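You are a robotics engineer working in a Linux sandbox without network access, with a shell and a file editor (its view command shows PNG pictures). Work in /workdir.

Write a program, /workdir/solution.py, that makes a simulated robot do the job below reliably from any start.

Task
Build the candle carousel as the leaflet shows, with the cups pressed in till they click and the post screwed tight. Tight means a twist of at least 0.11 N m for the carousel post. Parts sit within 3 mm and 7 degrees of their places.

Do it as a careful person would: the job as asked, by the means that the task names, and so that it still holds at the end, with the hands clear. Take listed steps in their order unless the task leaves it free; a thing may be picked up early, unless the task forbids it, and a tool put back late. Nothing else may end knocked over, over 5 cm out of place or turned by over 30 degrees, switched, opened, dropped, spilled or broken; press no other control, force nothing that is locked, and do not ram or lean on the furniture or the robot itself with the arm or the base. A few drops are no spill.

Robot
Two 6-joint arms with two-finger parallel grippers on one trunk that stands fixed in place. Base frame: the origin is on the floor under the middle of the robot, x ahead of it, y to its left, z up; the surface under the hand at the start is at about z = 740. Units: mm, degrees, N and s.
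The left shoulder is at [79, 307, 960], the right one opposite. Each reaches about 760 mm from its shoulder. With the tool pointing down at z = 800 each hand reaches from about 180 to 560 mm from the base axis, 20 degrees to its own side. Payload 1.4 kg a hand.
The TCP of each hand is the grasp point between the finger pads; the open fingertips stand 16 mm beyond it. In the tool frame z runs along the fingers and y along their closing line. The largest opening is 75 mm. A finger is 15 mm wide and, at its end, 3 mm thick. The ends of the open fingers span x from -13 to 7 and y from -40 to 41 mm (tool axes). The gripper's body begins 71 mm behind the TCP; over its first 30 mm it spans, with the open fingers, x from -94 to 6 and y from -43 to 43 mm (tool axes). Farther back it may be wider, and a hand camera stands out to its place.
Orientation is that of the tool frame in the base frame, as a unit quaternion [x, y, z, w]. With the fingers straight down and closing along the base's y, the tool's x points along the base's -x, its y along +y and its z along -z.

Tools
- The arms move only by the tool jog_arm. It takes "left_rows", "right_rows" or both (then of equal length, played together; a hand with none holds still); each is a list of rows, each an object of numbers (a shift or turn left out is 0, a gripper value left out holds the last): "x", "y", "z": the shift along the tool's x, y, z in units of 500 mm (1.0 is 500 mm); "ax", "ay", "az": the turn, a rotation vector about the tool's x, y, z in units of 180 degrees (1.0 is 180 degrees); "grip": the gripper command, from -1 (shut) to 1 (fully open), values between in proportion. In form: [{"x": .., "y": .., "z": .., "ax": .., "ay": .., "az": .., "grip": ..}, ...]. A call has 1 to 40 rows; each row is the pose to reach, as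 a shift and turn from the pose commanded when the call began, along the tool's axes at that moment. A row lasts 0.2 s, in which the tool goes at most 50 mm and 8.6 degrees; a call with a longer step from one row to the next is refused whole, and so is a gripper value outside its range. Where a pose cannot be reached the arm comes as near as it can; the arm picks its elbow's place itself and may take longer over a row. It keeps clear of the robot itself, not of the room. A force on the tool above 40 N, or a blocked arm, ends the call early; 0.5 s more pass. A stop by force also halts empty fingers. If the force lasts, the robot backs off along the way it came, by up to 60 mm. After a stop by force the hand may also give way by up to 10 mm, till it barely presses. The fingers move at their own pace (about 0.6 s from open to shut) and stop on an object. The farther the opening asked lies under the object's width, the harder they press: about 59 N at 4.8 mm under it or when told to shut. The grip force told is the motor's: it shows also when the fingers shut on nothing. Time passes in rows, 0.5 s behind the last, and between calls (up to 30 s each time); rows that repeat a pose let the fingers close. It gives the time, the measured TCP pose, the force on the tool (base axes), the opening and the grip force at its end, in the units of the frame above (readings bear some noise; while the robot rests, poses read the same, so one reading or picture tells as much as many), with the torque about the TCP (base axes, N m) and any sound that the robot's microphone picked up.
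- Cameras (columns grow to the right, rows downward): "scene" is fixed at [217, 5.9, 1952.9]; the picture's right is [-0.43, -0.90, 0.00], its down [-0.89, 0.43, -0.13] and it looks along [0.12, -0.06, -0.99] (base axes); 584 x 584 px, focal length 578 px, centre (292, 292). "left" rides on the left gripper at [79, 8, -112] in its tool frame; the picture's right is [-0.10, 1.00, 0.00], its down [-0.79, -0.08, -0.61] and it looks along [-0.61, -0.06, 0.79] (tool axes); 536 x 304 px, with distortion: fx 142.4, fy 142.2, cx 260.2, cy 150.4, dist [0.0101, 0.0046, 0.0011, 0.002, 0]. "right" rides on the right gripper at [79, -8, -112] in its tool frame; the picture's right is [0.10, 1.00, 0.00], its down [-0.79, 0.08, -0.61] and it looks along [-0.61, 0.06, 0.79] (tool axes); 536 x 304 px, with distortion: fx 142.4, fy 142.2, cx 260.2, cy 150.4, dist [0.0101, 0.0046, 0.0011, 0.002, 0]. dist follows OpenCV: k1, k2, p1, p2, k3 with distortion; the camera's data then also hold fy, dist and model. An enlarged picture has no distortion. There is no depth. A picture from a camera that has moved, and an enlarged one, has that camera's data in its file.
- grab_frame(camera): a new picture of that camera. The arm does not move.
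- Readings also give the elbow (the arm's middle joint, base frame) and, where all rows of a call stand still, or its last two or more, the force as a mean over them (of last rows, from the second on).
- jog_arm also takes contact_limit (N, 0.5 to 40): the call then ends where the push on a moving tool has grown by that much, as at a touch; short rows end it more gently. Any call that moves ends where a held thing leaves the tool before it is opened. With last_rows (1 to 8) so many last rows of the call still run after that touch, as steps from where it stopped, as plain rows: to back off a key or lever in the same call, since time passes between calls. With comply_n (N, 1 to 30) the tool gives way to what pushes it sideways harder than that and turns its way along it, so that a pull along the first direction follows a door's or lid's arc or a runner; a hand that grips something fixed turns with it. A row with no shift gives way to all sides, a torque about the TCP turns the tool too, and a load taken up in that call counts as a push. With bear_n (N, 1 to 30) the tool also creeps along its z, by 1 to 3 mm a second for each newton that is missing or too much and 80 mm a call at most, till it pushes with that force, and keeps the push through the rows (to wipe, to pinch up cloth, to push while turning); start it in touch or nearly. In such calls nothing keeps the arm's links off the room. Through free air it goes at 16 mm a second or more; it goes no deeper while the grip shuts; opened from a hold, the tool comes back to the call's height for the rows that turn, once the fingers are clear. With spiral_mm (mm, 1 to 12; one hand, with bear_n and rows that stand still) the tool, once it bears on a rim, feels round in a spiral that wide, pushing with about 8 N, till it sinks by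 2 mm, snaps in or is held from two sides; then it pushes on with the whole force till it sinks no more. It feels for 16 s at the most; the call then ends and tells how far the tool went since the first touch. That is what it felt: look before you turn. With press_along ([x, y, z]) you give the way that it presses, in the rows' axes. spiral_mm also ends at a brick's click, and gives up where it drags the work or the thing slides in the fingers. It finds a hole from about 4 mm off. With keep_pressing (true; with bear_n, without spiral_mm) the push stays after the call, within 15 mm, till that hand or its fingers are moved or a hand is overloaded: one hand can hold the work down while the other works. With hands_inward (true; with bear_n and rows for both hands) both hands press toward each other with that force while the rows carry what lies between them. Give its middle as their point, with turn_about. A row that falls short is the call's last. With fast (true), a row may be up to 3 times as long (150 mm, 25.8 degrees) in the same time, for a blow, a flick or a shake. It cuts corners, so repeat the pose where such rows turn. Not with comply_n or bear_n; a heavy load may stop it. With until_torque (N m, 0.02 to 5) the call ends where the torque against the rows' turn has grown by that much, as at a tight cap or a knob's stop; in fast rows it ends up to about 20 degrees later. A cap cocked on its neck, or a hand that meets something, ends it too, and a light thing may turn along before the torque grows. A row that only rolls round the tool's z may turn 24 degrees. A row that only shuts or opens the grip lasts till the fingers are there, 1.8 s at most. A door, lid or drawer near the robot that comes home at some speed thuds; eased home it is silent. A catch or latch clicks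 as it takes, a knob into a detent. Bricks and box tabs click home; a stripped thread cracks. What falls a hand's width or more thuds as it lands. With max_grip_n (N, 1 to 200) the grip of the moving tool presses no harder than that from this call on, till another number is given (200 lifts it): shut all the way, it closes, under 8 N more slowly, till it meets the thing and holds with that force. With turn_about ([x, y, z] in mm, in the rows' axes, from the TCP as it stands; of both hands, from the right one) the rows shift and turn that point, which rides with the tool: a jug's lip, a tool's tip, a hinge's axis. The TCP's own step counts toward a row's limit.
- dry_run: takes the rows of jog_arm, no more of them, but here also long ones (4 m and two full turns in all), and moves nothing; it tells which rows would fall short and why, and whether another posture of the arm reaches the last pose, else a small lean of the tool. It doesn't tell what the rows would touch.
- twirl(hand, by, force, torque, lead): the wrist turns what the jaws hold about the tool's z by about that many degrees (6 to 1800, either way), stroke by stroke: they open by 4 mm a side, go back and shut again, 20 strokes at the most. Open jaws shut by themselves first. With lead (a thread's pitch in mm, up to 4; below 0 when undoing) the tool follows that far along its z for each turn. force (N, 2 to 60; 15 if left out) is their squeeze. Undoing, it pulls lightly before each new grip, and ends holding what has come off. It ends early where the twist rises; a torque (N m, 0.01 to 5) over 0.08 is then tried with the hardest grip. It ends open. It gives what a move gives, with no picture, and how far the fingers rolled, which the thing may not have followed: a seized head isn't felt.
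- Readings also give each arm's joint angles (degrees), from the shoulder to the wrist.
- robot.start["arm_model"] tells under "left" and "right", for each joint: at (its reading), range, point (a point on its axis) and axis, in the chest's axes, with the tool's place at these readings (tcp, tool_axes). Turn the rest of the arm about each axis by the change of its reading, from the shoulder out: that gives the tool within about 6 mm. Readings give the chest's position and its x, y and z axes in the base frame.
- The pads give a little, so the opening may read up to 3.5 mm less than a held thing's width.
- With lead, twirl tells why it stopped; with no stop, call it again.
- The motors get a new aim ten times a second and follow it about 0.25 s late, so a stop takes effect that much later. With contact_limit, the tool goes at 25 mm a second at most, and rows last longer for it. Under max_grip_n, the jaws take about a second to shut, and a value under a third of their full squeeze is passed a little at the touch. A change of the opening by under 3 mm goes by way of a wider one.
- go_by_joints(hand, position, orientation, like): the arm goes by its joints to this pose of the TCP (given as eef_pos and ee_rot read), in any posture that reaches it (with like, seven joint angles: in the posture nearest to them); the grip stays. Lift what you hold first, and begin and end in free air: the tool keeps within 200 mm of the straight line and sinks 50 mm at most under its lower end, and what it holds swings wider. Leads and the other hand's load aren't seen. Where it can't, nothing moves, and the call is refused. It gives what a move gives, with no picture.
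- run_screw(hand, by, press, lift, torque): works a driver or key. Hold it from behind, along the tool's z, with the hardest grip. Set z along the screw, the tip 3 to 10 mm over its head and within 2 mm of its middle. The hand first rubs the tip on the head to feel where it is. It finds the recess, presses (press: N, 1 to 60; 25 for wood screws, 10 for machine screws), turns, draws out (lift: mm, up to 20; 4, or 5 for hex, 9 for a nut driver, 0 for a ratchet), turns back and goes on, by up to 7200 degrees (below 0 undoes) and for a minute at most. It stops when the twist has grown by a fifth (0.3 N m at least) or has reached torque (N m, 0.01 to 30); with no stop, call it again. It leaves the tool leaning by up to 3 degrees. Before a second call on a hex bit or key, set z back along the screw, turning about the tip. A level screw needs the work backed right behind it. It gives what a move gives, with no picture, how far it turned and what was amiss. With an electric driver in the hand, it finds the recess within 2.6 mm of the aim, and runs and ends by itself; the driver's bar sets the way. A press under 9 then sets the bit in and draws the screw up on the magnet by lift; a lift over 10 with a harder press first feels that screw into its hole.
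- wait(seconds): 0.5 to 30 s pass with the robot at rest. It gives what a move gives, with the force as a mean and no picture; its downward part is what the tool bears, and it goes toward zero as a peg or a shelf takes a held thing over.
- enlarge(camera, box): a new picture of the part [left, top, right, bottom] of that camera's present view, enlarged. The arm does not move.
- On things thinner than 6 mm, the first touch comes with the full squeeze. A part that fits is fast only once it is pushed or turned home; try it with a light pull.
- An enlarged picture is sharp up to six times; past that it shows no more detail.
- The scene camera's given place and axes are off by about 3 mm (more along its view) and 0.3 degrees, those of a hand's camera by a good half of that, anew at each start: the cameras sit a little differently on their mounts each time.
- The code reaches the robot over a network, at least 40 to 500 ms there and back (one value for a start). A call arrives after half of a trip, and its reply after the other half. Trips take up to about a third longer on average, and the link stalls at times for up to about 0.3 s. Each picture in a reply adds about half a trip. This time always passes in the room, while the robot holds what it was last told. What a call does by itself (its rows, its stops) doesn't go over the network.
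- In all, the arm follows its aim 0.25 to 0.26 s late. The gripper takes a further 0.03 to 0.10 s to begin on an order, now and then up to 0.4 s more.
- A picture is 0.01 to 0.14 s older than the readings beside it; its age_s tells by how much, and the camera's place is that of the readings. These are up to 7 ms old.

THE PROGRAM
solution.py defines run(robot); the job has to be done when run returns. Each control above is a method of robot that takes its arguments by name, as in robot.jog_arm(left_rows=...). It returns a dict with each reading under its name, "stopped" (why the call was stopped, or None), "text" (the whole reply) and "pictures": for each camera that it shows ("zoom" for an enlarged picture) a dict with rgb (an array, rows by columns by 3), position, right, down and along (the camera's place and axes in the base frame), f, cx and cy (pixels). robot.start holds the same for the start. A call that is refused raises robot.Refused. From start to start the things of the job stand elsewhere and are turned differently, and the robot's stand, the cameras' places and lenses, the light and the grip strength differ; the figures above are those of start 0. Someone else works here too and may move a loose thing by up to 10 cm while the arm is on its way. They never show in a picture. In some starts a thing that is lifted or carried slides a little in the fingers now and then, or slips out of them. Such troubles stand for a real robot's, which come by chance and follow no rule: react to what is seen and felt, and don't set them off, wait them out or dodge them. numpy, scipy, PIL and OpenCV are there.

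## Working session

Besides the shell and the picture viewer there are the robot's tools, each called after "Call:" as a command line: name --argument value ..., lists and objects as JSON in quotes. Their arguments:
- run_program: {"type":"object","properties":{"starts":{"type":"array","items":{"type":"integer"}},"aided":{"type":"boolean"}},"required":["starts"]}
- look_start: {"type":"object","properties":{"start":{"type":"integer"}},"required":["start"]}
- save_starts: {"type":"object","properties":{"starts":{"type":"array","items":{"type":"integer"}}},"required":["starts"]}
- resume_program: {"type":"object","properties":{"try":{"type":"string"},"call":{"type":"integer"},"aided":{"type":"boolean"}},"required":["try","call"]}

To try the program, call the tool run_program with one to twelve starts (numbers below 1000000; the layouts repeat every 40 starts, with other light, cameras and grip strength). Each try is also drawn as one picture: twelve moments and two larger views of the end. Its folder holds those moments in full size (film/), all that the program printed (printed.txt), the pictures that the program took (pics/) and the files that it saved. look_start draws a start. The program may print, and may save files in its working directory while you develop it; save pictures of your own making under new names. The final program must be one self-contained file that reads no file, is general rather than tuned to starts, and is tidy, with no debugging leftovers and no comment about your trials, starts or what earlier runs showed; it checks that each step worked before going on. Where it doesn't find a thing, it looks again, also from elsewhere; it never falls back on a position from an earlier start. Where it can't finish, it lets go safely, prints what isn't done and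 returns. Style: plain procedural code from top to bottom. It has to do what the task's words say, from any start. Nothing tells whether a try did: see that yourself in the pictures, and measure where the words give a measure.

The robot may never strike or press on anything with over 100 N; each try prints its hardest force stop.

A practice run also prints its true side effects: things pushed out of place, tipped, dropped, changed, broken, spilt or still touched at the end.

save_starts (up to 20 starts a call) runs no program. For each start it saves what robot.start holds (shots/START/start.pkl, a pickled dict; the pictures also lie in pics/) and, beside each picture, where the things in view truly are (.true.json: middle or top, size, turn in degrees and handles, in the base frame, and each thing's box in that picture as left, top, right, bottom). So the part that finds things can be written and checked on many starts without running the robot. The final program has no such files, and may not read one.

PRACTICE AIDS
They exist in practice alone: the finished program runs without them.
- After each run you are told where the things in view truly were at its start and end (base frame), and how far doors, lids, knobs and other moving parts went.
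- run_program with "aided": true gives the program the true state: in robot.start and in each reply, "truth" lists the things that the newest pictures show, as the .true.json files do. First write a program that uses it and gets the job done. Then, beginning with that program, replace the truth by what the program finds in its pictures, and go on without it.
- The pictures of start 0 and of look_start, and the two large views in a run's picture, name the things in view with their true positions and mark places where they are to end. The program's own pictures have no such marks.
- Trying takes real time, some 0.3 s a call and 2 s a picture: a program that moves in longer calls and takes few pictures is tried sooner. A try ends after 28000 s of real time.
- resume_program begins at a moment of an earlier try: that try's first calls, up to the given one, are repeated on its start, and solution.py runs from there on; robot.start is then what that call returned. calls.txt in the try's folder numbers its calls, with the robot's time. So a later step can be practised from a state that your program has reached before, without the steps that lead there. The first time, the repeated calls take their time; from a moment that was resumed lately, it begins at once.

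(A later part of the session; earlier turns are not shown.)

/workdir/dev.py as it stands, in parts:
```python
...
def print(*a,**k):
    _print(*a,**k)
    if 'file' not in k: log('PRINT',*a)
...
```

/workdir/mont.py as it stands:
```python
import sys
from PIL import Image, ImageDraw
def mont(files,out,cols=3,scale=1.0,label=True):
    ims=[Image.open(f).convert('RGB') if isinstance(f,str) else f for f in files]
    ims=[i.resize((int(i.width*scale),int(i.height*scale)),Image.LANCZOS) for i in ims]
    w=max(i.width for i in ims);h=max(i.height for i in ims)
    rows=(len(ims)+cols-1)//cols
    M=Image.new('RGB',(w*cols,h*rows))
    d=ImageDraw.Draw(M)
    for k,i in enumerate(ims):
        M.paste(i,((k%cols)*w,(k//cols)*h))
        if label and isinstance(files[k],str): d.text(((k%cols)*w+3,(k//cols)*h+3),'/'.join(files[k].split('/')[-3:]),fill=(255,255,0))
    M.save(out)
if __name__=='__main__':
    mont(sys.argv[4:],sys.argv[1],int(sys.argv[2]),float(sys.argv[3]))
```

```bash
cd /workdir; cat > j5.py <<'EOF'
import pickle,numpy as np
np.set_printoptions(precision=1,suppress=True,linewidth=200)
rows=pickle.load(open('/tmp/j4.pkl','rb'))
last={}
out=[]
for r in rows:
    key=(r[0],r[1]);m=np.abs(r[5]).max()
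    if m>2.7 and last.get(key,0)<2.7 : out.append(r)
    last[key]=m
print(len(out))
for r in out:
    if r[3][3]>60 or abs(r[5]).max()>4: print(r[0],r[1],r[2],'told',r[3],'off4 %.1f'%r[4][3],'miss',r[5])
EOF
python j5.py | tail -90
```

```text
036_start18 right 348 told [ 41.8  16.2 144.4 -19.3  95.9  12. ] off4 0.7 miss [ 0.  -4.2 -0.9 -5.9  0.4 -0.2]
036_start18 right 361 told [ 41.6  16.1 143.3 -19.   96.6  12.8] off4 0.7 miss [ 0.4 -1.9 -0.8 -5.6  0.6  0.1]
036_start18 right 376 told [ 42.7  17.3 141.5 -18.1  97.9  14.6] off4 0.7 miss [ 0.2 -2.  -1.  -4.7  1.  -0.1]
036_start18 right 381 told [-19.7  -9.8  94.1  74.8  89.2   2.9] off4 0.7 miss [-4.  -3.7  5.  -3.7 -6.1 -1.4]
036_start18 left 634 told [  56.9   56.3   51.1   67.3  109.6 -108.9] off4 -2.2 miss [-20.3  -5.9  -7.5   0.5  -2.3  10.8]
036_start18 right 794 told [12.7 34.9 81.6 63.4 29.5 92.8] off4 0.7 miss [-24.4 -20.7   8.4 -23.3  31.6 -31.8]
036_start4 left 547 told [ 6.4 55.2 49.8 74.9 90.5 -0.3] off4 3.0 miss [-0.  -1.9  3.6 -2.  -0.1  0.1]
036_start4 right 818 told [ 52.2  15.2  80.   78.9  80.6 -55.6] off4 -0.5 miss [-58.2   6.9  -1.7 -23.3   4.   59.4]
036_start4 right 931 told [65.9 52.  70.6 33.9 91.3 -3. ] off4 -0.5 miss [-74.3 -16.9   8.6  -5.1  -3.7 -25.1]
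036_start4 left 1016 told [59.  37.1 45.3 79.6 90.8 -0.3] off4 3.0 miss [ 0.3  3.  -6.3  3.4  0.4  0.4]
036_start7 right 743 told [11.6 31.2 91.3 62.4 35.7 87. ] off4 -1.2 miss [ 0.   0.1 -0.2  0.1  2.8  0.1]
037_start0 left 24 told [ 75.6  43.3  38.4  80.7 119.5  60.5] off4 1.0 miss [ 0.1 -1.1  2.9 -1.8  0.1 -0.3]
037_start4 right 51 told [17.1 59.3 53.4 81.4 73.4 51.5] off4 -0.6 miss [-0.2 -1.6  2.8 -1.2  0.1 -0.1]
037_start5 right 53 told [ 26.2  61.2  40.2  82.7  62.4 -99.5] off4 -0.9 miss [ 0.2 -1.7  2.8 -1.6  0.3  0.4]
037_start5 right 89 told [  5.6  67.1  34.3  81.9  97.8 -76.8] off4 -0.9 miss [ 0.   2.1 -4.6  2.6 -0.3 -0. ]
037_start5 right 162 told [  6.2  65.4  38.   80.   97.8 -76.7] off4 -0.9 miss [-0.2 -1.4  2.7 -1.3 -0.1 -0.4]
037_start5 right 185 told [  5.6  66.7  35.   81.6  97.8 -76.8] off4 -0.9 miss [ 0.2 -1.   2.8 -1.8 -0.2 -0.1]
037_start5 right 208 told [  5.9  66.8  35.   81.5  97.8 -76.8] off4 -0.9 miss [ 0.  -1.6  2.8 -1.7 -0.3 -0.2]
037_start6 right 65 told [-3.3 64.3 36.9 83.1 88.6 -1.6] off4 0.0 miss [ 0.1  1.4 -3.3  1.8 -0.3  0. ]
038_start16 left 58 told [31.1 58.8 46.4 79.2 81.3 53.9] off4 2.2 miss [ 0.2  0.8 -3.2  1.9 -0.3 -0.1]
038_start4 left 58 told [ 49.6  61.3  34.4  72.8  72.  -68.1] off4 2.9 miss [-0.3  2.  -4.6  2.   0.4 -0.3]
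040_start42 left 38 told [ 3.8 45.1 37.2 83.9 89.9  0.8] off4 -0.0 miss [-0.1 -1.7  3.7 -2.   0.2 -0.4]
040_start42 left 514 told [28.5 51.2 58.5 73.5 77.  76.8] off4 -0.0 miss [ -13.5   -4.9   -6.    -2.9    5.6 -109.9]
040_start42 left 549 told [ 58.6  67.4  55.1  76.  135.6 -65.9] off4 -0.0 miss [-0.3  0.5  1.1 -2.8 -2.5 -0.2]
040_start42 left 637 told [ 62.8  39.5  78.4  75.5 147.1 -75.4] off4 -0.0 miss [ 0.1  0.4 -0.6 -0.6 -3.1  0.2]
040_start42 right 672 told [ 70.1  39.1  80.   69.3 148.6 -82.1] off4 -1.9 miss [ 0.   0.3 -0.6  0.2 -3.   0.3]
040_start42 right 769 told [ 51.2  40.9  42.7  78.6  84.8 -12.2] off4 -1.9 miss [-24.7 -15.1  -0.3  -3.8   9.9  41.5]
040_start44 left 74 told [68.6 52.5 77.5 56.2 89.8 -7.3] off4 3.0 miss [-0.3 -2.3 -1.9  4.1  0.1  0.4]
040_start44 right 274 told [36.  58.7 53.5 69.2 91.1  2.5] off4 -0.4 miss [  3.6 -16.9  13.4  -7.2   3.4  -8.1]
040_start44 right 615 told [25.1 43.6 68.1 59.3 92.1  6.6] off4 -0.4 miss [ 23.9  -8.1   6.1 -16.1  12.    3.6]
040_start44 right 749 told [ 55.4  12.2 111.6  49.7 146.8 -99.4] off4 -0.4 miss [-46.3  21.1 -28.8   6.7 -42.9   4.8]
040_start44 right 945 told [ 68.4  54.4  66.1  60.7  95.7 -24. ] off4 -0.4 miss [-84.8 -10.7 -12.9   4.2  13.4  -0.4]
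040_start44 left 978 told [68.9 52.4 77.6 56.1 89.7 -7.2] off4 3.0 miss [-0.6 -3.8 -1.2  4.   0.7 -0.5]
040_start44 left 1025 told [68.8 58.4 65.9 61.6 88.4 -0.3] off4 3.0 miss [-0.4 -1.7 -1.2  2.8  0.3  0.1]
040_start45 left 341 told [ 56.7  41.5  84.9  56.8  89.  -84.7] off4 -3.9 miss [-15.7 -17.4   0.6  -5.6  -7.5  41.9]
040_start45 left 410 told [ 54.7  27.9 109.2  21.1 104.8  30. ] off4 -3.9 miss [-0.1  1.6 -7.5  5.  -0.6 -0.2]
040_start45 right 727 told [36.4 19.  72.1 69.9 85.9 -7.1] off4 -0.9 miss [-12.4  -5.5  10.8 -14.3   0.7  -2.8]
040_start45 right 752 told [17.6 57.9 48.7 78.3 88.2 -0.7] off4 -0.9 miss [ 0.3 -0.8  0.4  0.4 -3.2 -0.1]
040_start46 right 520 told [43.2 17.7 74.  69.  90.4  2.3] off4 -0.1 miss [-40.1 -12.   33.9 -39.3   4.    6.4]
040_start48 left 60 told [26.6 67.5 34.4 81.3 73.8 73. ] off4 -0.1 miss [-0.2 -1.3  3.  -1.8  0.1  0.1]
040_start48 right 75 told [-20.1  -9.4  93.3  72.5  88.    0.3] off4 4.1 miss [ 0.4  1.5 -2.8  2.4  1.   0.2]
040_start48 left 114 told [ 39.2  38.6  51.9  70.7  88.  -11.1] off4 -0.1 miss [-8.8 -3.9  7.3 -4.   0.6  2.3]
040_start48 left 341 told [ 50.2  58.2  53.8  68.   89.6 -44.1] off4 -0.1 miss [-24.1 -21.6  34.8 -23.6   1.6  32.3]
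040_start48 left 460 told [ 32.3  34.2  97.6  48.3  88.7 102.9] off4 -0.1 miss [-5.9 -7.9 -9.5 -1.2  4.5 -0.1]
040_start48 right 826 told [-20.1  -9.4  93.3  72.5  88.    0.3] off4 4.1 miss [ 0.8  1.5 -3.5  3.1  0.9  0.2]
040_start49 left 58 told [ 47.1  63.4  36.1  77.   81.3 -67.6] off4 -0.2 miss [-0.   1.3 -2.8  1.8  0.1 -0.1]
040_start49 right 320 told [-20.7  -9.1  93.7  76.   88.4  -2.7] off4 -0.4 miss [-0.2  0.9 -3.3  3.8 -0.6 -0.2]
040_start50 right 107 told [51.6 52.1 72.  34.1 88.8 -1.9] off4 -4.1 miss [-11.6  -5.1 -27.5   3.2  -2.2   8.9]
040_start50 right 466 told [34.5 45.1 42.5 77.5 93.1  0.6] off4 -4.1 miss [ 0.3  2.2 -5.   3.3 -0.1  0.2]
040_start50 left 477 told [18.6 55.3 47.7 61.5 91.9  3.9] off4 0.6 miss [ 0.2 -1.5  2.9 -1.7 -0.2 -0. ]
040_start50 left 801 told [23.8 39.6 70.3 65.9 42.7 96.4] off4 0.6 miss [0.1 0.5 0.5 0.  3.3 0.1]
040_start50 right 934 told [ 55.4  36.   76.1  73.4 146.  -93.4] off4 -4.1 miss [-6.5 -7.9  3.   2.6 -4.7 -2.1]
040_start52 left 269 told [ 24.9  67.2  34.6  61.3  84.1 -18. ] off4 -0.7 miss [ 0.4  1.9 -3.7  1.7 -0.1 -0.1]
040_start52 left 408 told [ 8.7 49.5 58.  60.3 91.4  3. ] off4 -0.7 miss [-0.1 -2.1  4.1 -1.9  0.1  0.4]
040_start52 right 564 told [47.5 22.4 66.2 72.4 92.   2.9] off4 -0.3 miss [-20.   -9.6  34.6 -34.6  -3.6  -8.6]
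040_start52 right 808 told [21.  35.8 81.8 71.2 27.1 79.3] off4 -0.3 miss [-12.7  14.6 -33.3   2.9  50.8  15.7]
040_start52 right 914 told [21.5 32.9 82.4 69.  33.8 83.5] off4 -0.3 miss [-22.6 -20.7  20.  -30.8  19.6 -22.8]
040_start52 right 946 told [24.4 32.3 81.8 67.5 44.9 88. ] off4 -0.3 miss [ 0.1  0.5 -0.4  0.5  2.9 -0.1]
040_start55 right 808 told [ 59.5  31.3  92.7  69.9 148.6 -76.2] off4 -1.0 miss [ 0.   0.   0.1 -0.5 -2.9  0.1]
040_start55 right 827 told [  59.2   39.5   94.3   49.    87.1 -101.4] off4 -1.0 miss [-46.9  -0.4 -35.9  10.3   1.5  78.6]
040_start55 right 999 told [ 9.5 37.2 82.3 63.  32.1 86.5] off4 -1.0 miss [-0.1  0.7 -0.6  1.1  3.2 -0.8]
040_start56 left 325 told [35.1 49.7 69.6 59.6 89.  21.3] off4 1.7 miss [-1.1 -4.2  5.2 -1.3  2.  -2.4]
042_start21 left 321 told [16.9 63.  42.1 53.6 89.7  3.5] off4 1.7 miss [ 0.5  3.3 -6.3  2.2  0.1  0.3]
042_start22 right 55 told [ 44.4  58.8  35.7  69.  115.8  52.1] off4 -4.3 miss [-0.1 -1.5  3.2 -1.5 -0.5 -0.1]
042_start22 left 58 told [ 22.6  57.6  35.4  82.8  70.2 -72.6] off4 -1.6 miss [-0.1 -1.3  2.8 -1.4 -0.1  0. ]
042_start22 left 526 told [  42.6   48.9   58.2   65.3  118.2 -106.6] off4 -1.6 miss [-0.2  2.8  1.4  0.7 -3.2  0. ]
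042_start22 right 666 told [ 28.   58.8  47.   82.   91.8 -13.4] off4 -4.3 miss [-0.2  1.1 -2.9  2.2  0.2 -0.6]
042_start22 left 724 told [ 60.7  68.6  37.3  78.5 109.9  88.3] off4 -1.6 miss [ 0.4 -1.8  3.2 -1.7 -0.1  0.2]
042_start22 left 743 told [ 46.3  20.3 108.4  60.2 147.  -80.5] off4 -1.6 miss [ 0.2  0.3  0.1 -0.7 -2.9  0.1]
042_start23 right 93 told [35.8 45.8 35.5 69.7 89.4  1.6] off4 2.4 miss [-0.1  2.8 -5.   2.9  0.1  0.2]
042_start24 left 513 told [ 2.3 50.5 35.5 82.6 88.1  0.8] off4 -2.5 miss [ 0.3  2.5 -5.6  3.2  0.5  0.2]
042_start24 left 635 told [27.  62.4 69.2 73.2 54.2 53.6] off4 -2.5 miss [-0.2 -1.4 -1.2  2.7 -0.6 -0.1]
042_start24 left 639 told [27.1 62.5 69.5 72.9 54.3 53.6] off4 -2.5 miss [-0.5 -0.1 -2.7  3.5 -1.  -0.3]
042_start24 left 953 told [-37.8  65.   34.8  64.1  80.5 -21. ] off4 -2.5 miss [-0.4  3.5 -9.   5.1 -0.1 -0.3]
042_start25 right 51 told [ 34.4 -16.7 146.3  11.7  92.8   1.9] off4 6.7 miss [ 0.8 -3.  -2.4  7.4 -0.1  2.1]
042_start25 right 796 told [  8.8  63.5  39.7  76.3  99.5 -52.7] off4 6.7 miss [ 0.1 -0.2  0.9 -3.8 -0.3  0. ]
042_start25 right 884 told [ 53.9  17.3  72.3  69.1  77.7 -42.7] off4 6.7 miss [-0.4  0.8 -4.3  2.6 -1.  -0.2]
042_start25 right 979 told [-50.9  54.1  75.7  83.6  90.7   0.9] off4 6.7 miss [-0.4 -0.5  0.4 -3.1  0.2 -0.2]
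042_start25 right 1128 told [-17.6 -10.4  93.7  70.1  91.2  -0.7] off4 6.7 miss [ 0.4  1.3 -2.5  2.8  0.5  0.1]
042_start26 right 678 told [-21.7  65.4  38.3  75.8  92.3 -73.7] off4 1.4 miss [-0.3 -1.1  2.9 -1.7 -0.2  0.2]
042_start27 right 54 told [ 4.5 45.9 34.6 79.2 88.5  2.9] off4 7.3 miss [ 0.4  0.4 -0.9 -4.7 -0.1  0.1]
042_start27 left 309 told [ 16.5  64.7  42.3  72.9  99.8 -73.5] off4 2.3 miss [-0.3 -2.1  3.4 -2.1 -0.2  0.2]
042_start27 right 650 told [47.5 18.9 68.6 76.7 91.  19.2] off4 7.3 miss [ 0.3  1.3 -2.9  1.3 -0.2  0.1]
042_start27 right 847 told [-8.9 68.  38.7 82.5 83.6 17.8] off4 7.3 miss [-0.1 -1.1  1.9 -8.4 -0.3  0.2]
042_start27 left 865 told [-21.3  -8.6  92.6  73.3  89.8   0.6] off4 2.3 miss [ 0.6  2.  -3.1  2.3  1.2  0.3]
042_start27 right 875 told [-20.2  -9.4  93.1  70.1  87.7   0.4] off4 7.3 miss [ 0.1  0.6 -2.1  2.9 -0.1  0. ]
042_start27 right 902 told [ 5.4 38.7 56.4 82.7 88.   3. ] off4 7.3 miss [-0.1  1.1 -1.5 -2.8 -0.1 -0.4]
042_start28 left 451 told [-5.5 74.5 36.3 70.7 70.9 96.3] off4 -4.3 miss [-0.  -1.1  3.  -1.9 -0.  -0. ]
042_start29 right 242 told [38.9 21.4 92.3 62.3 97.8 60.2] off4 -1.6 miss [ 0.2  0.6  0.6 -1.3  0.8 -2.8]
042_start29 right 251 told [ 42.2  21.7  91.5  61.9  81.3 -51.3] off4 -1.6 miss [ 0.1  0.4 -0.   0.5  0.  -3.1]
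```

```bash
cd /workdir; grep -n "^\[\(54\|57\|847\|849\|851\|902\)\]" runs/042_start27/dev.txt | cut -c1-400 | head -20; grep -n "^\[\(979\|796\|798\|982\)\]" runs/042_start25/dev.txt | cut -c1-400 | head
```

```text
535:[849] TEXT jog_arm right hand out of reach, approached as far as the arm can: row 6 (row 6: joint 4 at its end (1 is at the shoulder); short by 8.0 mm and 3.0 degrees)
537:[851] TEXT jog_arm right hand out of reach, approached as far as the arm can: row 3 (row 3: joint 4 at its end (1 is at the shoulder); short by 6.0 mm and 3.0 degrees)
```

```bash
cd /workdir; grep -h "^\[\(273\|274\|275\|614\|615\|749\|945\)\]" runs/040_start44/dev.txt | cut -c1-300; echo; grep -c "out of reach" runs/04*/dev.txt; grep -h "out of reach\|as far as the arm" runs/0[34]*/dev.txt | sed 's/[0-9.]\+ mm/N mm/; s/[0-9.]\+ degrees/N deg/; s/row [0-9]*/row N/g; s/^\[[0-9]*\]//' | cut -c1-200 | sort | uniq -c | sort -rn | head -30
```

```text
[274] TROUBLE forced drop of cup at [413. -22. 873.] tilt 11
[274] TROUBLE the right arm was stopped: the held thing left the tool 
[275] CHECKPOINT cup t 574 real 912
[615] TROUBLE forced drop of candle at [426.  65. 864.] tilt 21
[615] TROUBLE the right arm was stopped: the held thing left the tool 
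[749] TROUBLE forced drop of vane at [ 513. -298.  874.] tilt 43
[749] TROUBLE the right arm was stopped: the held thing left the tool 
[945] TROUBLE forced drop of vane at [ 495. -512.  930.] tilt 65
[945] TROUBLE the right arm was stopped: the held thing left the tool 

runs/040_start42/dev.txt:0
runs/040_start44/dev.txt:13
runs/040_start45/dev.txt:2
runs/040_start46/dev.txt:0
runs/040_start48/dev.txt:1
runs/040_start49/dev.txt:0
runs/040_start50/dev.txt:0
runs/040_start52/dev.txt:1
runs/040_start55/dev.txt:0
runs/040_start56/dev.txt:0
runs/041_start44/dev.txt:2
runs/042_start20/dev.txt:0
runs/042_start21/dev.txt:0
runs/042_start22/dev.txt:0
runs/042_start23/dev.txt:0
runs/042_start24/dev.txt:0
runs/042_start25/dev.txt:0
runs/042_start26/dev.txt:0
runs/042_start27/dev.txt:4
runs/042_start28/dev.txt:0
runs/042_start29/dev.txt:0
     86  TEXT jog_arm left hand out of reach, approached as far as the arm can: row N (row N: the arm would meet the robot's body; short by N mm and N deg)
     18  TEXT jog_arm right hand out of reach, approached as far as the arm can: row N (row N: the arm would meet the robot's body; short by N mm and N deg)
      4  TEXT jog_arm right hand out of reach, approached as far as the arm can: row N (row N: joint 4 at its end (1 is at the shoulder); short by N mm and N deg)
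      3  TEXT jog_arm left hand out of reach, approached as far as the arm can: row N (row N: the arm would meet the robot's body; short by N mm and N deg) | heard: snap
      1  TEXT jog_arm left hand out of reach, approached as far as the arm can: row N (row N: the arm would meet the robot's body; short by N mm and N deg) | stops so far: 2 | stopped in row N (left hand): th
      1  TEXT jog_arm left hand out of reach, approached as far as the arm can: row N (row N: the arm can't take that pose from this posture; short by N mm and N deg)
```

```bash
cd /workdir; sed -n 525,560p runs/042_start27/dev.txt | cut -c1-260
```

```text
[839] recognise vane pic 829 [635. 213. 755.] q 0.39 (array([649.8, 165.1, 746.6]), array([ 94.,   8., 142.])) t1979
[839] recognise vane pic 832 [ 404. -208.  755.] q 0.58 (array([ 402.2, -244.1,  750.8]), array([ 62.,   0., -93.])) t1984
[839] recognise vane pic 825 [643.  33. 755.] q 0.45 (array([658. ,  51.2, 770. ]), array([  7., -16., -35.])) t1988
[839] recognise vane pic 826 [643.  33. 755.] q 0.48 (array([649.4, -13.1, 751.1]), array([ 62.,   1., -77.])) t1991
[841] recognise vane pic 841 [ 410. -323.  753.] q 0.24 (array([ 406.5, -327.5,  750.2]), array([-91.,   7., 143.])) t2013
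[843] recognise vane pic 843 [ 410. -323.  753.] q 0.29 (array([ 397.9, -342.6,  795.5]), array([76.,  0., -0.])) t2024
[843] TROUBLE a vane was not found 
[844] CHECKPOINT vane t 1578 real 2028
[846] recognise vane pic 846 [ 410. -323.  753.] q 0.30 (array([ 399.4, -320.2,  754.9]), array([ 91.,  12., -70.])) t2040
[848] recognise vane pic 848 [ 410. -323.  753.] q 0.37 (array([ 398.9, -332.9,  760.4]), array([-179.,    0.,  146.])) t2051
[849] TEXT jog_arm right hand out of reach, approached as far as the arm can: row 6 (row 6: joint 4 at its end (1 is at the shoulder); short by 8.0 mm and 3.0 degrees)
[850] recognise vane pic 850 [ 410. -323.  753.] q 0.58 (array([ 379.9, -417.7,  753.1]), array([-175.,   -1.,   96.])) t2059
[851] TEXT jog_arm right hand out of reach, approached as far as the arm can: row 3 (row 3: joint 4 at its end (1 is at the shoulder); short by 6.0 mm and 3.0 degrees)
[852] recognise vane pic 852 [ 410. -323.  753.] q 0.41 (array([ 398.2, -403.5,  754.4]), array([ 92.,  15., -67.])) t2068
[853] TEXT jog_arm right hand out of reach, approached as far as the arm can: row 2 (row 2: joint 4 at its end (1 is at the shoulder); short by 23.0 mm and 2.0 degrees)
[857] TEXT jog_arm right hand out of reach, approached as far as the arm can: row 3 (row 3: joint 4 at its end (1 is at the shoulder); short by 24.0 mm and 2.0 degrees)
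[874] recognise vane pic 859 [920. 357. 755.] q 0.43 (array([937.1, 366.4, 771.2]), array([-161.,    1.,    1.])) t2112
[874] recognise vane pic 864 [725. 240. 755.] q 0.40 (array([772.3, 261.9, 756.6]), array([-144.,   15.,  144.])) t2114
[874] recognise vane pic 871 [ 898. -351.  755.] q 0.23 (array([ 940.9, -354.1,  750.8]), array([116.,  -1., -75.])) t2117
[874] recognise vane pic 863 [699. 177. 755.] q 0.31 (array([702.6, 199.5, 751.9]), array([113., -11.,  91.])) t2119
[874] recognise vane pic 868 [ 868. -361.  755.] q 0.29 (array([ 952.1, -389.8,  751.9]), array([ 82.,  -4., -77.])) t2121
[874] recognise vane pic 860 [859. 530. 755.] q 0.26 (array([811.5, 508.5, 771.5]), array([-69.,   0.,   0.])) t2123
[874] recognise vane pic 870 [ 866. -521.  755.] q 0.29 (array([ 835. , -526.9,  750.9]), array([ 72.,  -5., -79.])) t2124
[874] recognise vane pic 868 [ 613. -156.  755.] q 0.34 (array([ 628. , -128.3,  755.1]), array([106.,   3., -72.])) t2126
[874] recognise vane pic 874 [ 622. -146.  755.] q 0.45 (array([ 639.9, -108.4,  756.1]), array([-154.,   -2.,   91.])) t2129
[874] recognise vane pic 871 [ 620. -182.  755.] q 0.45 (array([ 600.4, -169.1,  755.5]), array([-70.,   8.,  12.])) t2132
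[874] recognise vane pic 859 [624. 173. 755.] q 0.41 (array([674.1, 195.3, 749.9]), array([-168.,   10.,   10.])) t2136
[874] recognise vane pic 874 [ 848. -266.  755.] q 0.49 (array([ 852.9, -279.1,  748.8]), array([ 75.,  -7., -80.])) t2139
[874] recognise vane pic 870 [ 627. -213.  755.] q 0.46 (array([ 660.9, -208.6,  752.5]), array([166.,  -2., -76.])) t2144
[874] recognise vane pic 860 [628. 203. 755.] q 0.77 (array([662.1, 196.1, 752.6]), array([-167.,   12.,    8.])) t2147
[874] recognise vane pic 859 [232. 566. 755.] q 0.63 (array([254.3, 555.2, 768.4]), array([-180.,  -20.,  -35.])) t2148
[874] recognise vane pic 867 [ 811. -567.  755.] q 0.85 (array([ 827.9, -580.3,  749.4]), array([ 67.,  -4., -80.])) t2148
[874] recognise vane pic 855 [606. 189. 755.] q 0.95 (array([648.1, 190.1, 749.6]), array([-161.,    7.,  140.])) t2149
[874] recognise vane pic 860 [439. 560. 755.] q 0.62 (array([450. , 572.5, 749.9]), array([164.,  -5., -77.])) t2152
[874] recognise vane pic 859 [439. 561. 755.] q 0.68 (array([452.4, 572.4, 749.8]), array([163.,  -5., -77.])) t2153
[874] recognise vane pic 873 [ 634. -149.  755.] q 0.70 (array([665.1, -92. , 747.1]), array([-147.,   11.,   12.])) t2155
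```

```bash
cd /workdir; for d in runs/04[02]_start*; do echo -n "${d#runs/} "; grep "\] offsets" $d/dev.txt | tail -1 | cut -c1-200; done; grep "\] offsets" runs/042_start27/dev.txt | cut -c1-200
```

```text
040_start42 [63] offsets [-0.69  0.21 -0.32 -0.03  0.26  0.1 ] [ 1.  -1.7 -1.8] [-0.02  0.31 -0.31 -1.91  0.58  0.16] [-1.   1.7 -0.6] [542.21  -6.6 ] 3.8
040_start44 [63] offsets [-1.63  0.18  0.66  2.98 -0.42  0.76] [ 3.   0.6 -2.5] [ 0.31 -0.01 -0.28 -0.42 -0.88  0.82] [-3.  -0.6 -2.8] [405.36 -92.14] 77.2
040_start45 [63] offsets [ 0.68  0.23  0.02 -3.9   0.76 -0.13] [-2.   0.2  0.3] [-0.6   0.12  0.03 -0.95  1.71  1.9 ] [ 2.  -0.2 -1. ] [487.9  -27.79] 51.8
040_start46 [63] offsets [-1.13  0.46  0.33  0.52 -2.73 -3.07] [ 1.5  0.5 -0.6] [-0.11 -0.3  -0.04 -0.06  1.39  2.53] [-1.5 -0.5 -3.3] [ 405.94 -142.7 ] 83.6
040_start48 [63] offsets [ 0.41 -0.15  0.29 -0.06  0.63  5.12] [-2.2 -1.5 -2.6] [-1.01  0.11 -0.57  4.1   1.65 -1.37] [ 2.2  1.5 -7.3] [444.34  -8.93] 45.2
040_start49 [63] offsets [ 0.04  0.21  0.51 -0.22  1.38  0.44] [ 0.7  1.4 -0.7] [ 0.53 -0.16 -0.03 -0.44  1.5   2.55] [-0.7 -1.4 -3.1] [413.86 -79.82] 114.3
040_start50 [63] offsets [-2.65  0.26  0.59  0.62 -1.72 -3.06] [ 4.3 -0.  -0.7] [ 0.17  0.46 -0.81 -4.14 -1.81  3.68] [-4.3  0.  -0.9] [ 530.2  -110.35] 45.3
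040_start52 [63] offsets [-0.33 -0.17 -0.95 -0.67 -1.19 -1.95] [-0.2  2.6 -7.6] [-0.44  0.27 -0.86 -0.27 -0.22  1.89] [ 0.2 -2.6 -4.8] [395.61  16.57] 53.3
040_start55 [63] offsets [-0.78  0.05  0.43  1.3   0.94 -2.41] [ 1.1 -0.6 -3.8] [-0.08  0.11  0.24 -1.03 -0.73  1.69] [-1.1  0.6 -0. ] [407.52 -62.58] 52.8
040_start56 [63] offsets [-0.68 -0.04 -0.24  1.67  0.85 -0.21] [ 3.6 -0.9 -6.2] [ 1.68  0.35 -2.19 -0.27  3.64 -1.25] [-3.6  0.9 -7.4] [360.42   5.98] 46.5
042_start20 [63] offsets [-0.97  0.3  -0.17  1.78  2.28  0.23] [ 2.5  0.5 -3.4] [ 0.68  0.25 -1.47 -1.57 -1.3   1.34] [-2.5 -0.5 -4.1] [ 463.81 -105.85] 137.2
042_start21 [63] offsets [ 0.44 -0.03 -0.37  1.69  0.6  -2.76] [-2.3  1.  -5.2] [-1.06 -0.13  0.75  3.23 -1.14  0.22] [ 2.3 -1.  -4.8] [400.4  -11.17] 44.4
042_start22 [63] offsets [-0.94  0.17  0.05 -1.56  0.61 -0.89] [ 2.1 -0.9 -0.5] [ 0.45  0.51 -0.18 -4.33 -0.66 -3.47] [-2.1  0.9  1.8] [523.78  46.58] 45.7
042_start23 [63] offsets [ 1.16  0.43 -0.63 -3.09 -1.03  3.  ] [-4.8 -0.1 -0.3] [-1.95  0.12  0.5   2.39  0.96 -0.75] [ 4.8  0.1 -1.4] [ 526.11 -164.95] 121.5
042_start24 [63] offsets [ 0.58 -0.29  0.37 -2.55  2.15  0.11] [-1.6 -2.6 -2.1] [-0.47  0.    0.24 -0.13  1.9   0.46] [ 1.6  2.6 -1.8] [297.26 -29.8 ] 46.6
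042_start25 [63] offsets [ 1.38  0.5   0.1  -1.63 -0.15 -2.24] [-6.9  2.1 -1.5] [-3.14 -0.   -0.13  6.74 -1.49  0.01] [ 6.9 -2.1 -7.6] [ 309.75 -168.55] 44.9
042_start26 [63] offsets [ 0.37  0.38 -1.64  0.13 -0.58 -1.36] [-2.1 -2.3 -8.8] [-1.   -0.24  0.17  1.43  1.56 -4.08] [ 2.1  2.3 -4.9] [322.8  -58.45] 112.9
042_start27 [69] offsets [ 0.31  0.03  0.37  2.34 -0.15 -1.54] [-2.3 -2.7 -3.9] [-1.16  0.55 -1.72  7.35  1.87 -1.71] [  2.3   2.7 -11.4] [381.54 -56.34] 63.8
042_start28 [63] offsets [ 0.55  0.22 -0.58 -4.33 -0.53  2.68] [-3.   1.2  1.4] [-1.41 -0.05  0.44 -1.97 -0.21 -1.14] [ 3.  -1.2  0.4] [518.96 -48.8 ] 69.0
042_start29 [63] offsets [-0.22  0.33 -0.14 -1.04  0.39  0.75] [-0.5  0.3 -1.8] [-0.55 -0.08  0.13 -1.64 -0.2  -1.53] [ 0.5 -0.3 -1.7] [353.44 -93.39] 47.5
[14] offsets [0. 0. 0. 0. 0. 0.] [0. 0. 0.] [ 0.    0.65  1.14  4.42  2.07 -0.45] [ 0.  -0.   1.2] [377.77 -50.5 ] 63.8
[16] offsets [0. 0. 0. 0. 0. 0.] [0. 0. 0.] [ 0.    0.69  0.89  4.88  1.81 -1.75] [0.  0.  0.2] [375.27 -52.4 ] 65.1
[18] offsets [0. 0. 0. 0. 0. 0.] [0. 0. 0.] [-0.    0.48  1.05  4.91  1.88 -1.7 ] [ 0.   0.  -0.7] [375.25 -52.97] 65.1
[21] offsets [ 1.05  0.28  0.81  1.29  0.49 -0.47] [-2.9  0.3 -0.8] [-0.87  0.63  0.89  4.9   1.9  -1.67] [ 2.9 -0.3 -0.3] [382.47 -57.64] 64.2
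[23] offsets [ 0.79  0.06  1.19  1.25  0.32 -1.26] [-2.8 -1.1 -0.7] [-1.03  0.81  0.73  4.91  1.89 -1.49] [2.8 1.1 0.1] [383.3  -56.65] 63.8
[31] offsets [ 0.63  0.15  0.98  1.44  0.28 -1.48] [-2.7 -1.5 -1.1] [-1.1   0.86  0.69  4.91  1.89 -1.42] [2.7 1.5 0.2] [383.56 -56.54] 63.7
[33] offsets [ 0.29 -0.16  1.17  1.56 -0.   -2.11] [-2.3 -2.4 -2. ] [-1.22  0.96  0.59  4.92  1.89 -1.29] [2.3 2.4 0.5] [383.9  -56.06] 63.4
[36] offsets [ 0.17 -0.15  1.17  1.55  0.01 -2.07] [-2.5 -3.4 -2. ] [-1.47  0.59  0.94  4.79  1.81 -1.69] [ 2.5  3.4 -0.4] [384.49 -56.39] 63.6
[58] offsets [ 0.1  -0.15  1.17  1.55  0.01 -2.07] [-2.3 -3.4 -2. ] [-1.42  0.53  1.03  4.63  1.9  -1.73] [ 2.3  3.4 -0.2] [355.32 -85.96] 63.3
[60] offsets [ 0.25 -0.14  1.18  1.54  0.01 -2.05] [-2.8 -4.2 -1.9] [-1.56  0.51 -1.75  7.45  1.89 -1.86] [  2.8   4.2 -11.8] [383.71 -57.73] 63.5
[62] offsets [ 0.3  -0.15  1.17  1.55  0.01 -2.07] [-2.7 -3.6 -2. ] [-1.49  0.55 -1.72  7.35  1.87 -1.69] [  2.7   3.6 -11.4] [383.45 -57.35] 63.5
[65] offsets [ 0.22  0.05  1.29  1.25 -0.12 -2.1 ] [-2.7 -3.1 -0.5] [-1.54  0.55 -1.72  7.35  1.87 -1.7 ] [  2.7   3.1 -11.4] [383.56 -58.05] 63.4
[67] offsets [ 0.31 -0.02  0.61  2.08 -0.1  -1.66] [-2.4 -2.8 -3.5] [-1.25  0.55 -1.72  7.35  1.87 -1.71] [  2.4   2.8 -11.4] [382.05 -56.76] 63.7
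[69] offsets [ 0.31  0.03  0.37  2.34 -0.15 -1.54] [-2.3 -2.7 -3.9] [-1.16  0.55 -1.72  7.35  1.87 -1.71] [  2.3   2.7 -11.4] [381.54 -56.34] 63.8
```

```bash
cd /workdir; cat > j6.py <<'EOF'
import pickle,numpy as np,sys
np.set_printoptions(precision=1,suppress=True,linewidth=200)
rows=pickle.load(open('/tmp/j4.pkl','rb'))
run,a,b=sys.argv[1],int(sys.argv[2]),int(sys.argv[3])
for r in rows:
    if r[0]==run and a<=r[2]<=b: print(r[1],r[2],'told',r[3],'miss',r[5])
EOF
python j6.py 042_start27 40 75; grep "^\[\(5[4-9]\|6[0-9]\)\]" runs/042_start27/dev.txt | grep -v "recognise vane" | cut -c1-220 | tail -40
```

```text
left 41 told [ 3.8 25.7 67.3 82.4 90.   3.3] miss [ 0.1 -0.8  1.3 -0.7  0.3  0.1]
left 44 told [ 2.8 28.8 65.5 63.1 90.4  3.1] miss [-0.2 -0.2 -0.3  0.6 -0.5 -0.1]
left 47 told [-21.3  -8.5  92.3  73.6  89.6   1. ] miss [ 0.6 -0.  -0.1  0.4  0.6  0.3]
right 48 told [ 9.   8.3 94.7 80.7 87.9  3.5] miss [ 0.3  0.2 -0.2 -0.   0.4  0.8]
right 51 told [ 5.7 24.2 69.5 78.  88.2  3.1] miss [-0.3 -0.2 -0.3  0.2 -0.2 -0.3]
right 54 told [ 4.5 45.9 34.6 79.2 88.5  2.9] miss [ 0.4  0.4 -0.9 -4.7 -0.1  0.1]
right 57 told [ 46.6   8.8 125.4   5.7 106.6  26.9] miss [ 1.6 -3.4 -2.5 10.7 -2.1  3.8]
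right 59 told [15.1 40.2 90.4 54.5 62.3 67.1] miss [-0.1 -1.3  2.1 -0.9  0.4  0.2]
right 61 told [  20.    36.3   76.9   74.3   52.3 -110.7] miss [-0.1 -0.1  0.5 -0.3 -0.  -0.3]
right 63 told [-20.1  -9.5  93.1  70.2  87.6   0.2] miss [ 0.4  0.1 -0.   0.   0.   0.2]
left 64 told [ 62.3  57.3  48.6  74.1  99.6 -72.4] miss [-0.2  0.5 -1.3  0.5  0.4 -0.1]
left 66 told [32.8 66.1 37.9 79.1 68.8 76.6] miss [-0.  -0.   1.5 -0.2  0.4 -0.2]
left 68 told [ 27.7  38.8  76.2  59.5  46.2 -84.2] miss [-0.2 -0.1 -0.1 -0.7 -0.2  0.2]
left 71 told [-21.3  -8.6  92.6  73.3  89.8   0.6] miss [ 0.  -0.1 -0.5  0.3 -0.4 -0.3]
right 72 told [37.9 43.5 79.8 50.5 88.1  4.6] miss [-0.2 -0.3 -0.2  0.4  0.2 -0.2]
right 74 told [37.9 44.4 79.3 50.  88.1  4.5] miss [-0.   0.4 -0.  -0.1  0.   0. ]
right 75 told [37.9 46.3 81.3 46.2 88.1  4.5] miss [ 0.1  0.  -0.1 -0.1  0.   0.1]
[58] costs [142. 166. 167. 164. 166. 164. 165. 164. 101.]
[58] offsets [ 0.1  -0.15  1.17  1.55  0.01 -2.07] [-2.3 -3.4 -2. ] [-1.42  0.53  1.03  4.63  1.9  -1.73] [ 2.3  3.4 -0.2] [355.32 -85.96] 63.3
[60] recognise base pic 60 [355. -86. 756.] q 0.83 (array([377. , -59.4, 754.9]), array([153.,  -0.,  -0.])) t191
[60] costs [146. 170. 170. 168. 169. 167. 169. 168. 153. 170.]
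[60] offsets [ 0.25 -0.14  1.18  1.54  0.01 -2.05] [-2.8 -4.2 -1.9] [-1.56  0.51 -1.75  7.45  1.89 -1.86] [  2.8   4.2 -11.8] [383.71 -57.73] 63.5
[62] recognise base pic 62 [384. -58. 756.] q 0.87 (array([382.7, -55.4, 756.4]), array([64., -0., -0.])) t198
[62] costs [148. 172. 172. 169. 171. 169. 171. 169. 204. 172. 171.]
[62] offsets [ 0.3  -0.15  1.17  1.55  0.01 -2.07] [-2.7 -3.6 -2. ] [-1.49  0.55 -1.72  7.35  1.87 -1.69] [  2.7   3.6 -11.4] [383.45 -57.35] 63.5
[65] recognise base pic 65 [383. -57. 756.] q 0.84 (array([382.7, -59.1, 757.9]), array([153.,   0.,  -0.])) t211
[65] costs [150. 174. 173. 171. 172. 170. 171. 172. 169. 174. 174. 174.]
[65] offsets [ 0.22  0.05  1.29  1.25 -0.12 -2.1 ] [-2.7 -3.1 -0.5] [-1.54  0.55 -1.72  7.35  1.87 -1.7 ] [  2.7   3.1 -11.4] [383.56 -58.05] 63.4
[67] recognise base pic 67 [384. -58. 756.] q 0.84 (array([379.6, -54.7, 755.2]), array([63.,  1., -0.])) t221
[67] costs [157. 181. 181. 178. 180. 178. 179. 177. 174. 180. 179. 181. 176.]
[67] offsets [ 0.31 -0.02  0.61  2.08 -0.1  -1.66] [-2.4 -2.8 -3.5] [-1.25  0.55 -1.72  7.35  1.87 -1.71] [  2.4   2.8 -11.4] [382.05 -56.76] 63.7
[69] recognise base pic 69 [382. -57. 756.] q 0.86 (array([381.9, -55.7, 754.9]), array([64., -0., -0.])) t226
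[69] costs [159. 183. 182. 180. 182. 180. 181. 179. 177. 182. 180. 182. 180. 183.]
[69] offsets [ 0.31  0.03  0.37  2.34 -0.15 -1.54] [-2.3 -2.7 -3.9] [-1.16  0.55 -1.72  7.35  1.87 -1.71] [  2.3   2.7 -11.4] [381.54 -56.34] 63.8
[69] THING base [381.5 -56.3 756.2] [64.  0.  0.] done 
[69] THING leaflet [811.9  -5.2 872.5] [-2.  0.  0.]  
[69] THING candle rack [389.3 205.8 749.9] [-78.   0.   0.]  
[69] THING vane rack [ 401.6 -364.   746.9] [89.  1. -9.]  
[69] THING hub [ 307.1 -269.5  760.2] [31.  0.  0.]  
[69] THING cup [505.4 258.3 754.2] [-5.  1.  1.]  
[69] THING cup [556.  279.7 754.8] [ 1. -1.  1.]  
[69] THING cup [212.4 221.5 755.8] [3. 0. 1.]  
[69] THING cup [336.2 411.4 754.9] [ 0.  0. -0.]  
[69] THING vane [ 468.4 -238.7  779.2] [-2. -1. -2.]  
[69] THING vane [ 556.7 -287.5  772. ] [ 34.  -7. -77.]  
[69] THING vane [ 499.  -456.4  764.6] [-137.   -1.  -73.]  
[69] THING vane [ 459.9 -453.9  746.3] [-136.   -4.  -75.]  
[69] THING vane [ 237.7 -432.7  750.5] [152.  -6. -75.]  
[69] THING vane [ 314.7 -488.6  748.1] [152.  -5. -75.]  
[69] THING post [407.4 122.2 840.6] [-78.   0.   0.]  
[69] THING candle [370.  293.5 781.6] [-78.   0.   0.]  
[69] THING candle [378.5 254.4 781.4] [-78.   0.   0.]  
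[69] THING candle [387.1 215.4 781.1] [-78.   0.   0.]  
[69] THING candle [395.7 176.3 780.9] [-78.   0.   0.]  
[69] table [ 144. -764. 1048.  568.]
[69] CHECKPOINT survey t 170 real 230
[69] carry right [381.54 -56.34] [300. -40.] 180.0
```

```bash
cd /workdir; cat off.py; ls shots | tr '\n' ' '; ls runs/042_start27 | head -20
```

```text
"""offline harness: loads the sources without run()"""
import glob,pickle,json,time,os,sys
for _f in sorted(glob.glob('/workdir/src/[0-9]*.py')): exec(compile(open(_f).read(),_f,'exec'))
np.set_printoptions(precision=2,suppress=True,linewidth=170)
class Fake:
    def __init__(s,start): s.start=start
def set_joints(hand,q):
    q=q-state[hand]['offsets'];state['reading']=dict(state['reading']);state['reading'][hand+'_joint angles']=np.insert(q,2,0);state['reading'][hand+'_eef_pos']=tool_at(hand,q)[:3,3]
def fake_start(n):
    set_up(Fake(pickle.load(open(f'/workdir/shots/{n}/start.pkl','rb'))))
    for h in HANDS: set_joints(h,joints_for(h, shift(300, 390 * SIDE[h], 1060) @ pointing(20 * SIDE[h], 20)))
def load_checkpoint(f):
    s,t,start=pickle.load(open(f,'rb'));state.clear();state.update(s,robot=Fake(start));things[:]=t;[state[h].setdefault('barred',[]) for h in HANDS];state.setdefault('step',None)
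def load_pic(run,i,set_things=True):
    p=pickle.load(open(f'{run}/ov/{i:04d}.pkl','rb'));L=sorted(glob.glob(f'{run}/ov/*.pkl'));k=L.index(f'{run}/ov/{i:04d}.pkl')-len(L);rgb=cv2.imread(sorted(glob.glob(f'{run}/pics/*_zoom.png'),key=lambda f:int(os.path.basename(f).split('_')[0]))[k])[...,::-1].copy()
    state['table tone',p['cam']]=p['tone'];p['rgb']=rgb;p['hidden']=cv2.imdecode(p['hidden'],0);p['shares']=colour_shares(p['cam'],rgb)
    p['lab']=cv2.GaussianBlur(cv2.cvtColor(rgb.astype(np.float32)/255,cv2.COLOR_RGB2Lab),(0,0),0.8)
    p.setdefault('screens',p.get('fingers',[])+[ConvexHull(SHELF['solids'][0][0]-[12,0,0]).equations])
    if set_things: things.clear();[add_thing(*t) for t in p['things']]
    return p
from PIL import Image
from mont import mont
def draw(picture,items,k=1,around=()):
    im=cv2.resize(picture['rgb'],None,fx=k,fy=k,interpolation=cv2.INTER_CUBIC)
    for model,pose in items:
        index,outline,_=visible_edges(model,pose,picture,around)
        for (u,v),o in zip(project(picture,put(pose,model['point'][index]))*k,outline): im[int(v),int(u)]=(0,255,0) if o else (255,0,255)
    return Image.fromarray(im)
def euler(T): return Rotation.from_matrix(T[:3,:3]).as_euler('ZYX',degrees=True)
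def log(*a): print(*a)
0 1 10 11 12 13 14 15 16 17 18 19 2 3 4 5 6 7 8 9 calls.txt
cp128.pkl
cp217.pkl
cp257.pkl
cp308.pkl
cp348.pkl
cp379.pkl
cp410.pkl
cp446.pkl
cp482.pkl
cp511.pkl
cp549.pkl
cp584.pkl
cp606.pkl
cp645.pkl
cp663.pkl
cp69.pkl
cp694.pkl
cp717.pkl
cp735.pkl
```

Call:
save_starts --starts '[20,21,22,23,24,25,26,27,28,29]'

```text
shots/20: start.pkl, pics/000_scene.true.json, pics/000_right.true.json, pics/000_left.true.json
shots/21: start.pkl, pics/000_scene.true.json, pics/000_right.true.json, pics/000_left.true.json
shots/22: start.pkl, pics/000_scene.true.json, pics/000_right.true.json, pics/000_left.true.json
shots/23: start.pkl, pics/000_scene.true.json, pics/000_right.true.json, pics/000_left.true.json
shots/24: start.pkl, pics/000_scene.true.json, pics/000_right.true.json, pics/000_left.true.json
shots/25: start.pkl, pics/000_scene.true.json, pics/000_right.true.json, pics/000_left.true.json
shots/26: start.pkl, pics/000_scene.true.json, pics/000_right.true.json, pics/000_left.true.json
shots/27: start.pkl, pics/000_scene.true.json, pics/000_right.true.json, pics/000_left.true.json
shots/28: start.pkl, pics/000_scene.true.json, pics/000_right.true.json, pics/000_left.true.json
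shots/29: start.pkl, pics/000_scene.true.json, pics/000_right.true.json, pics/000_left.true.json
```

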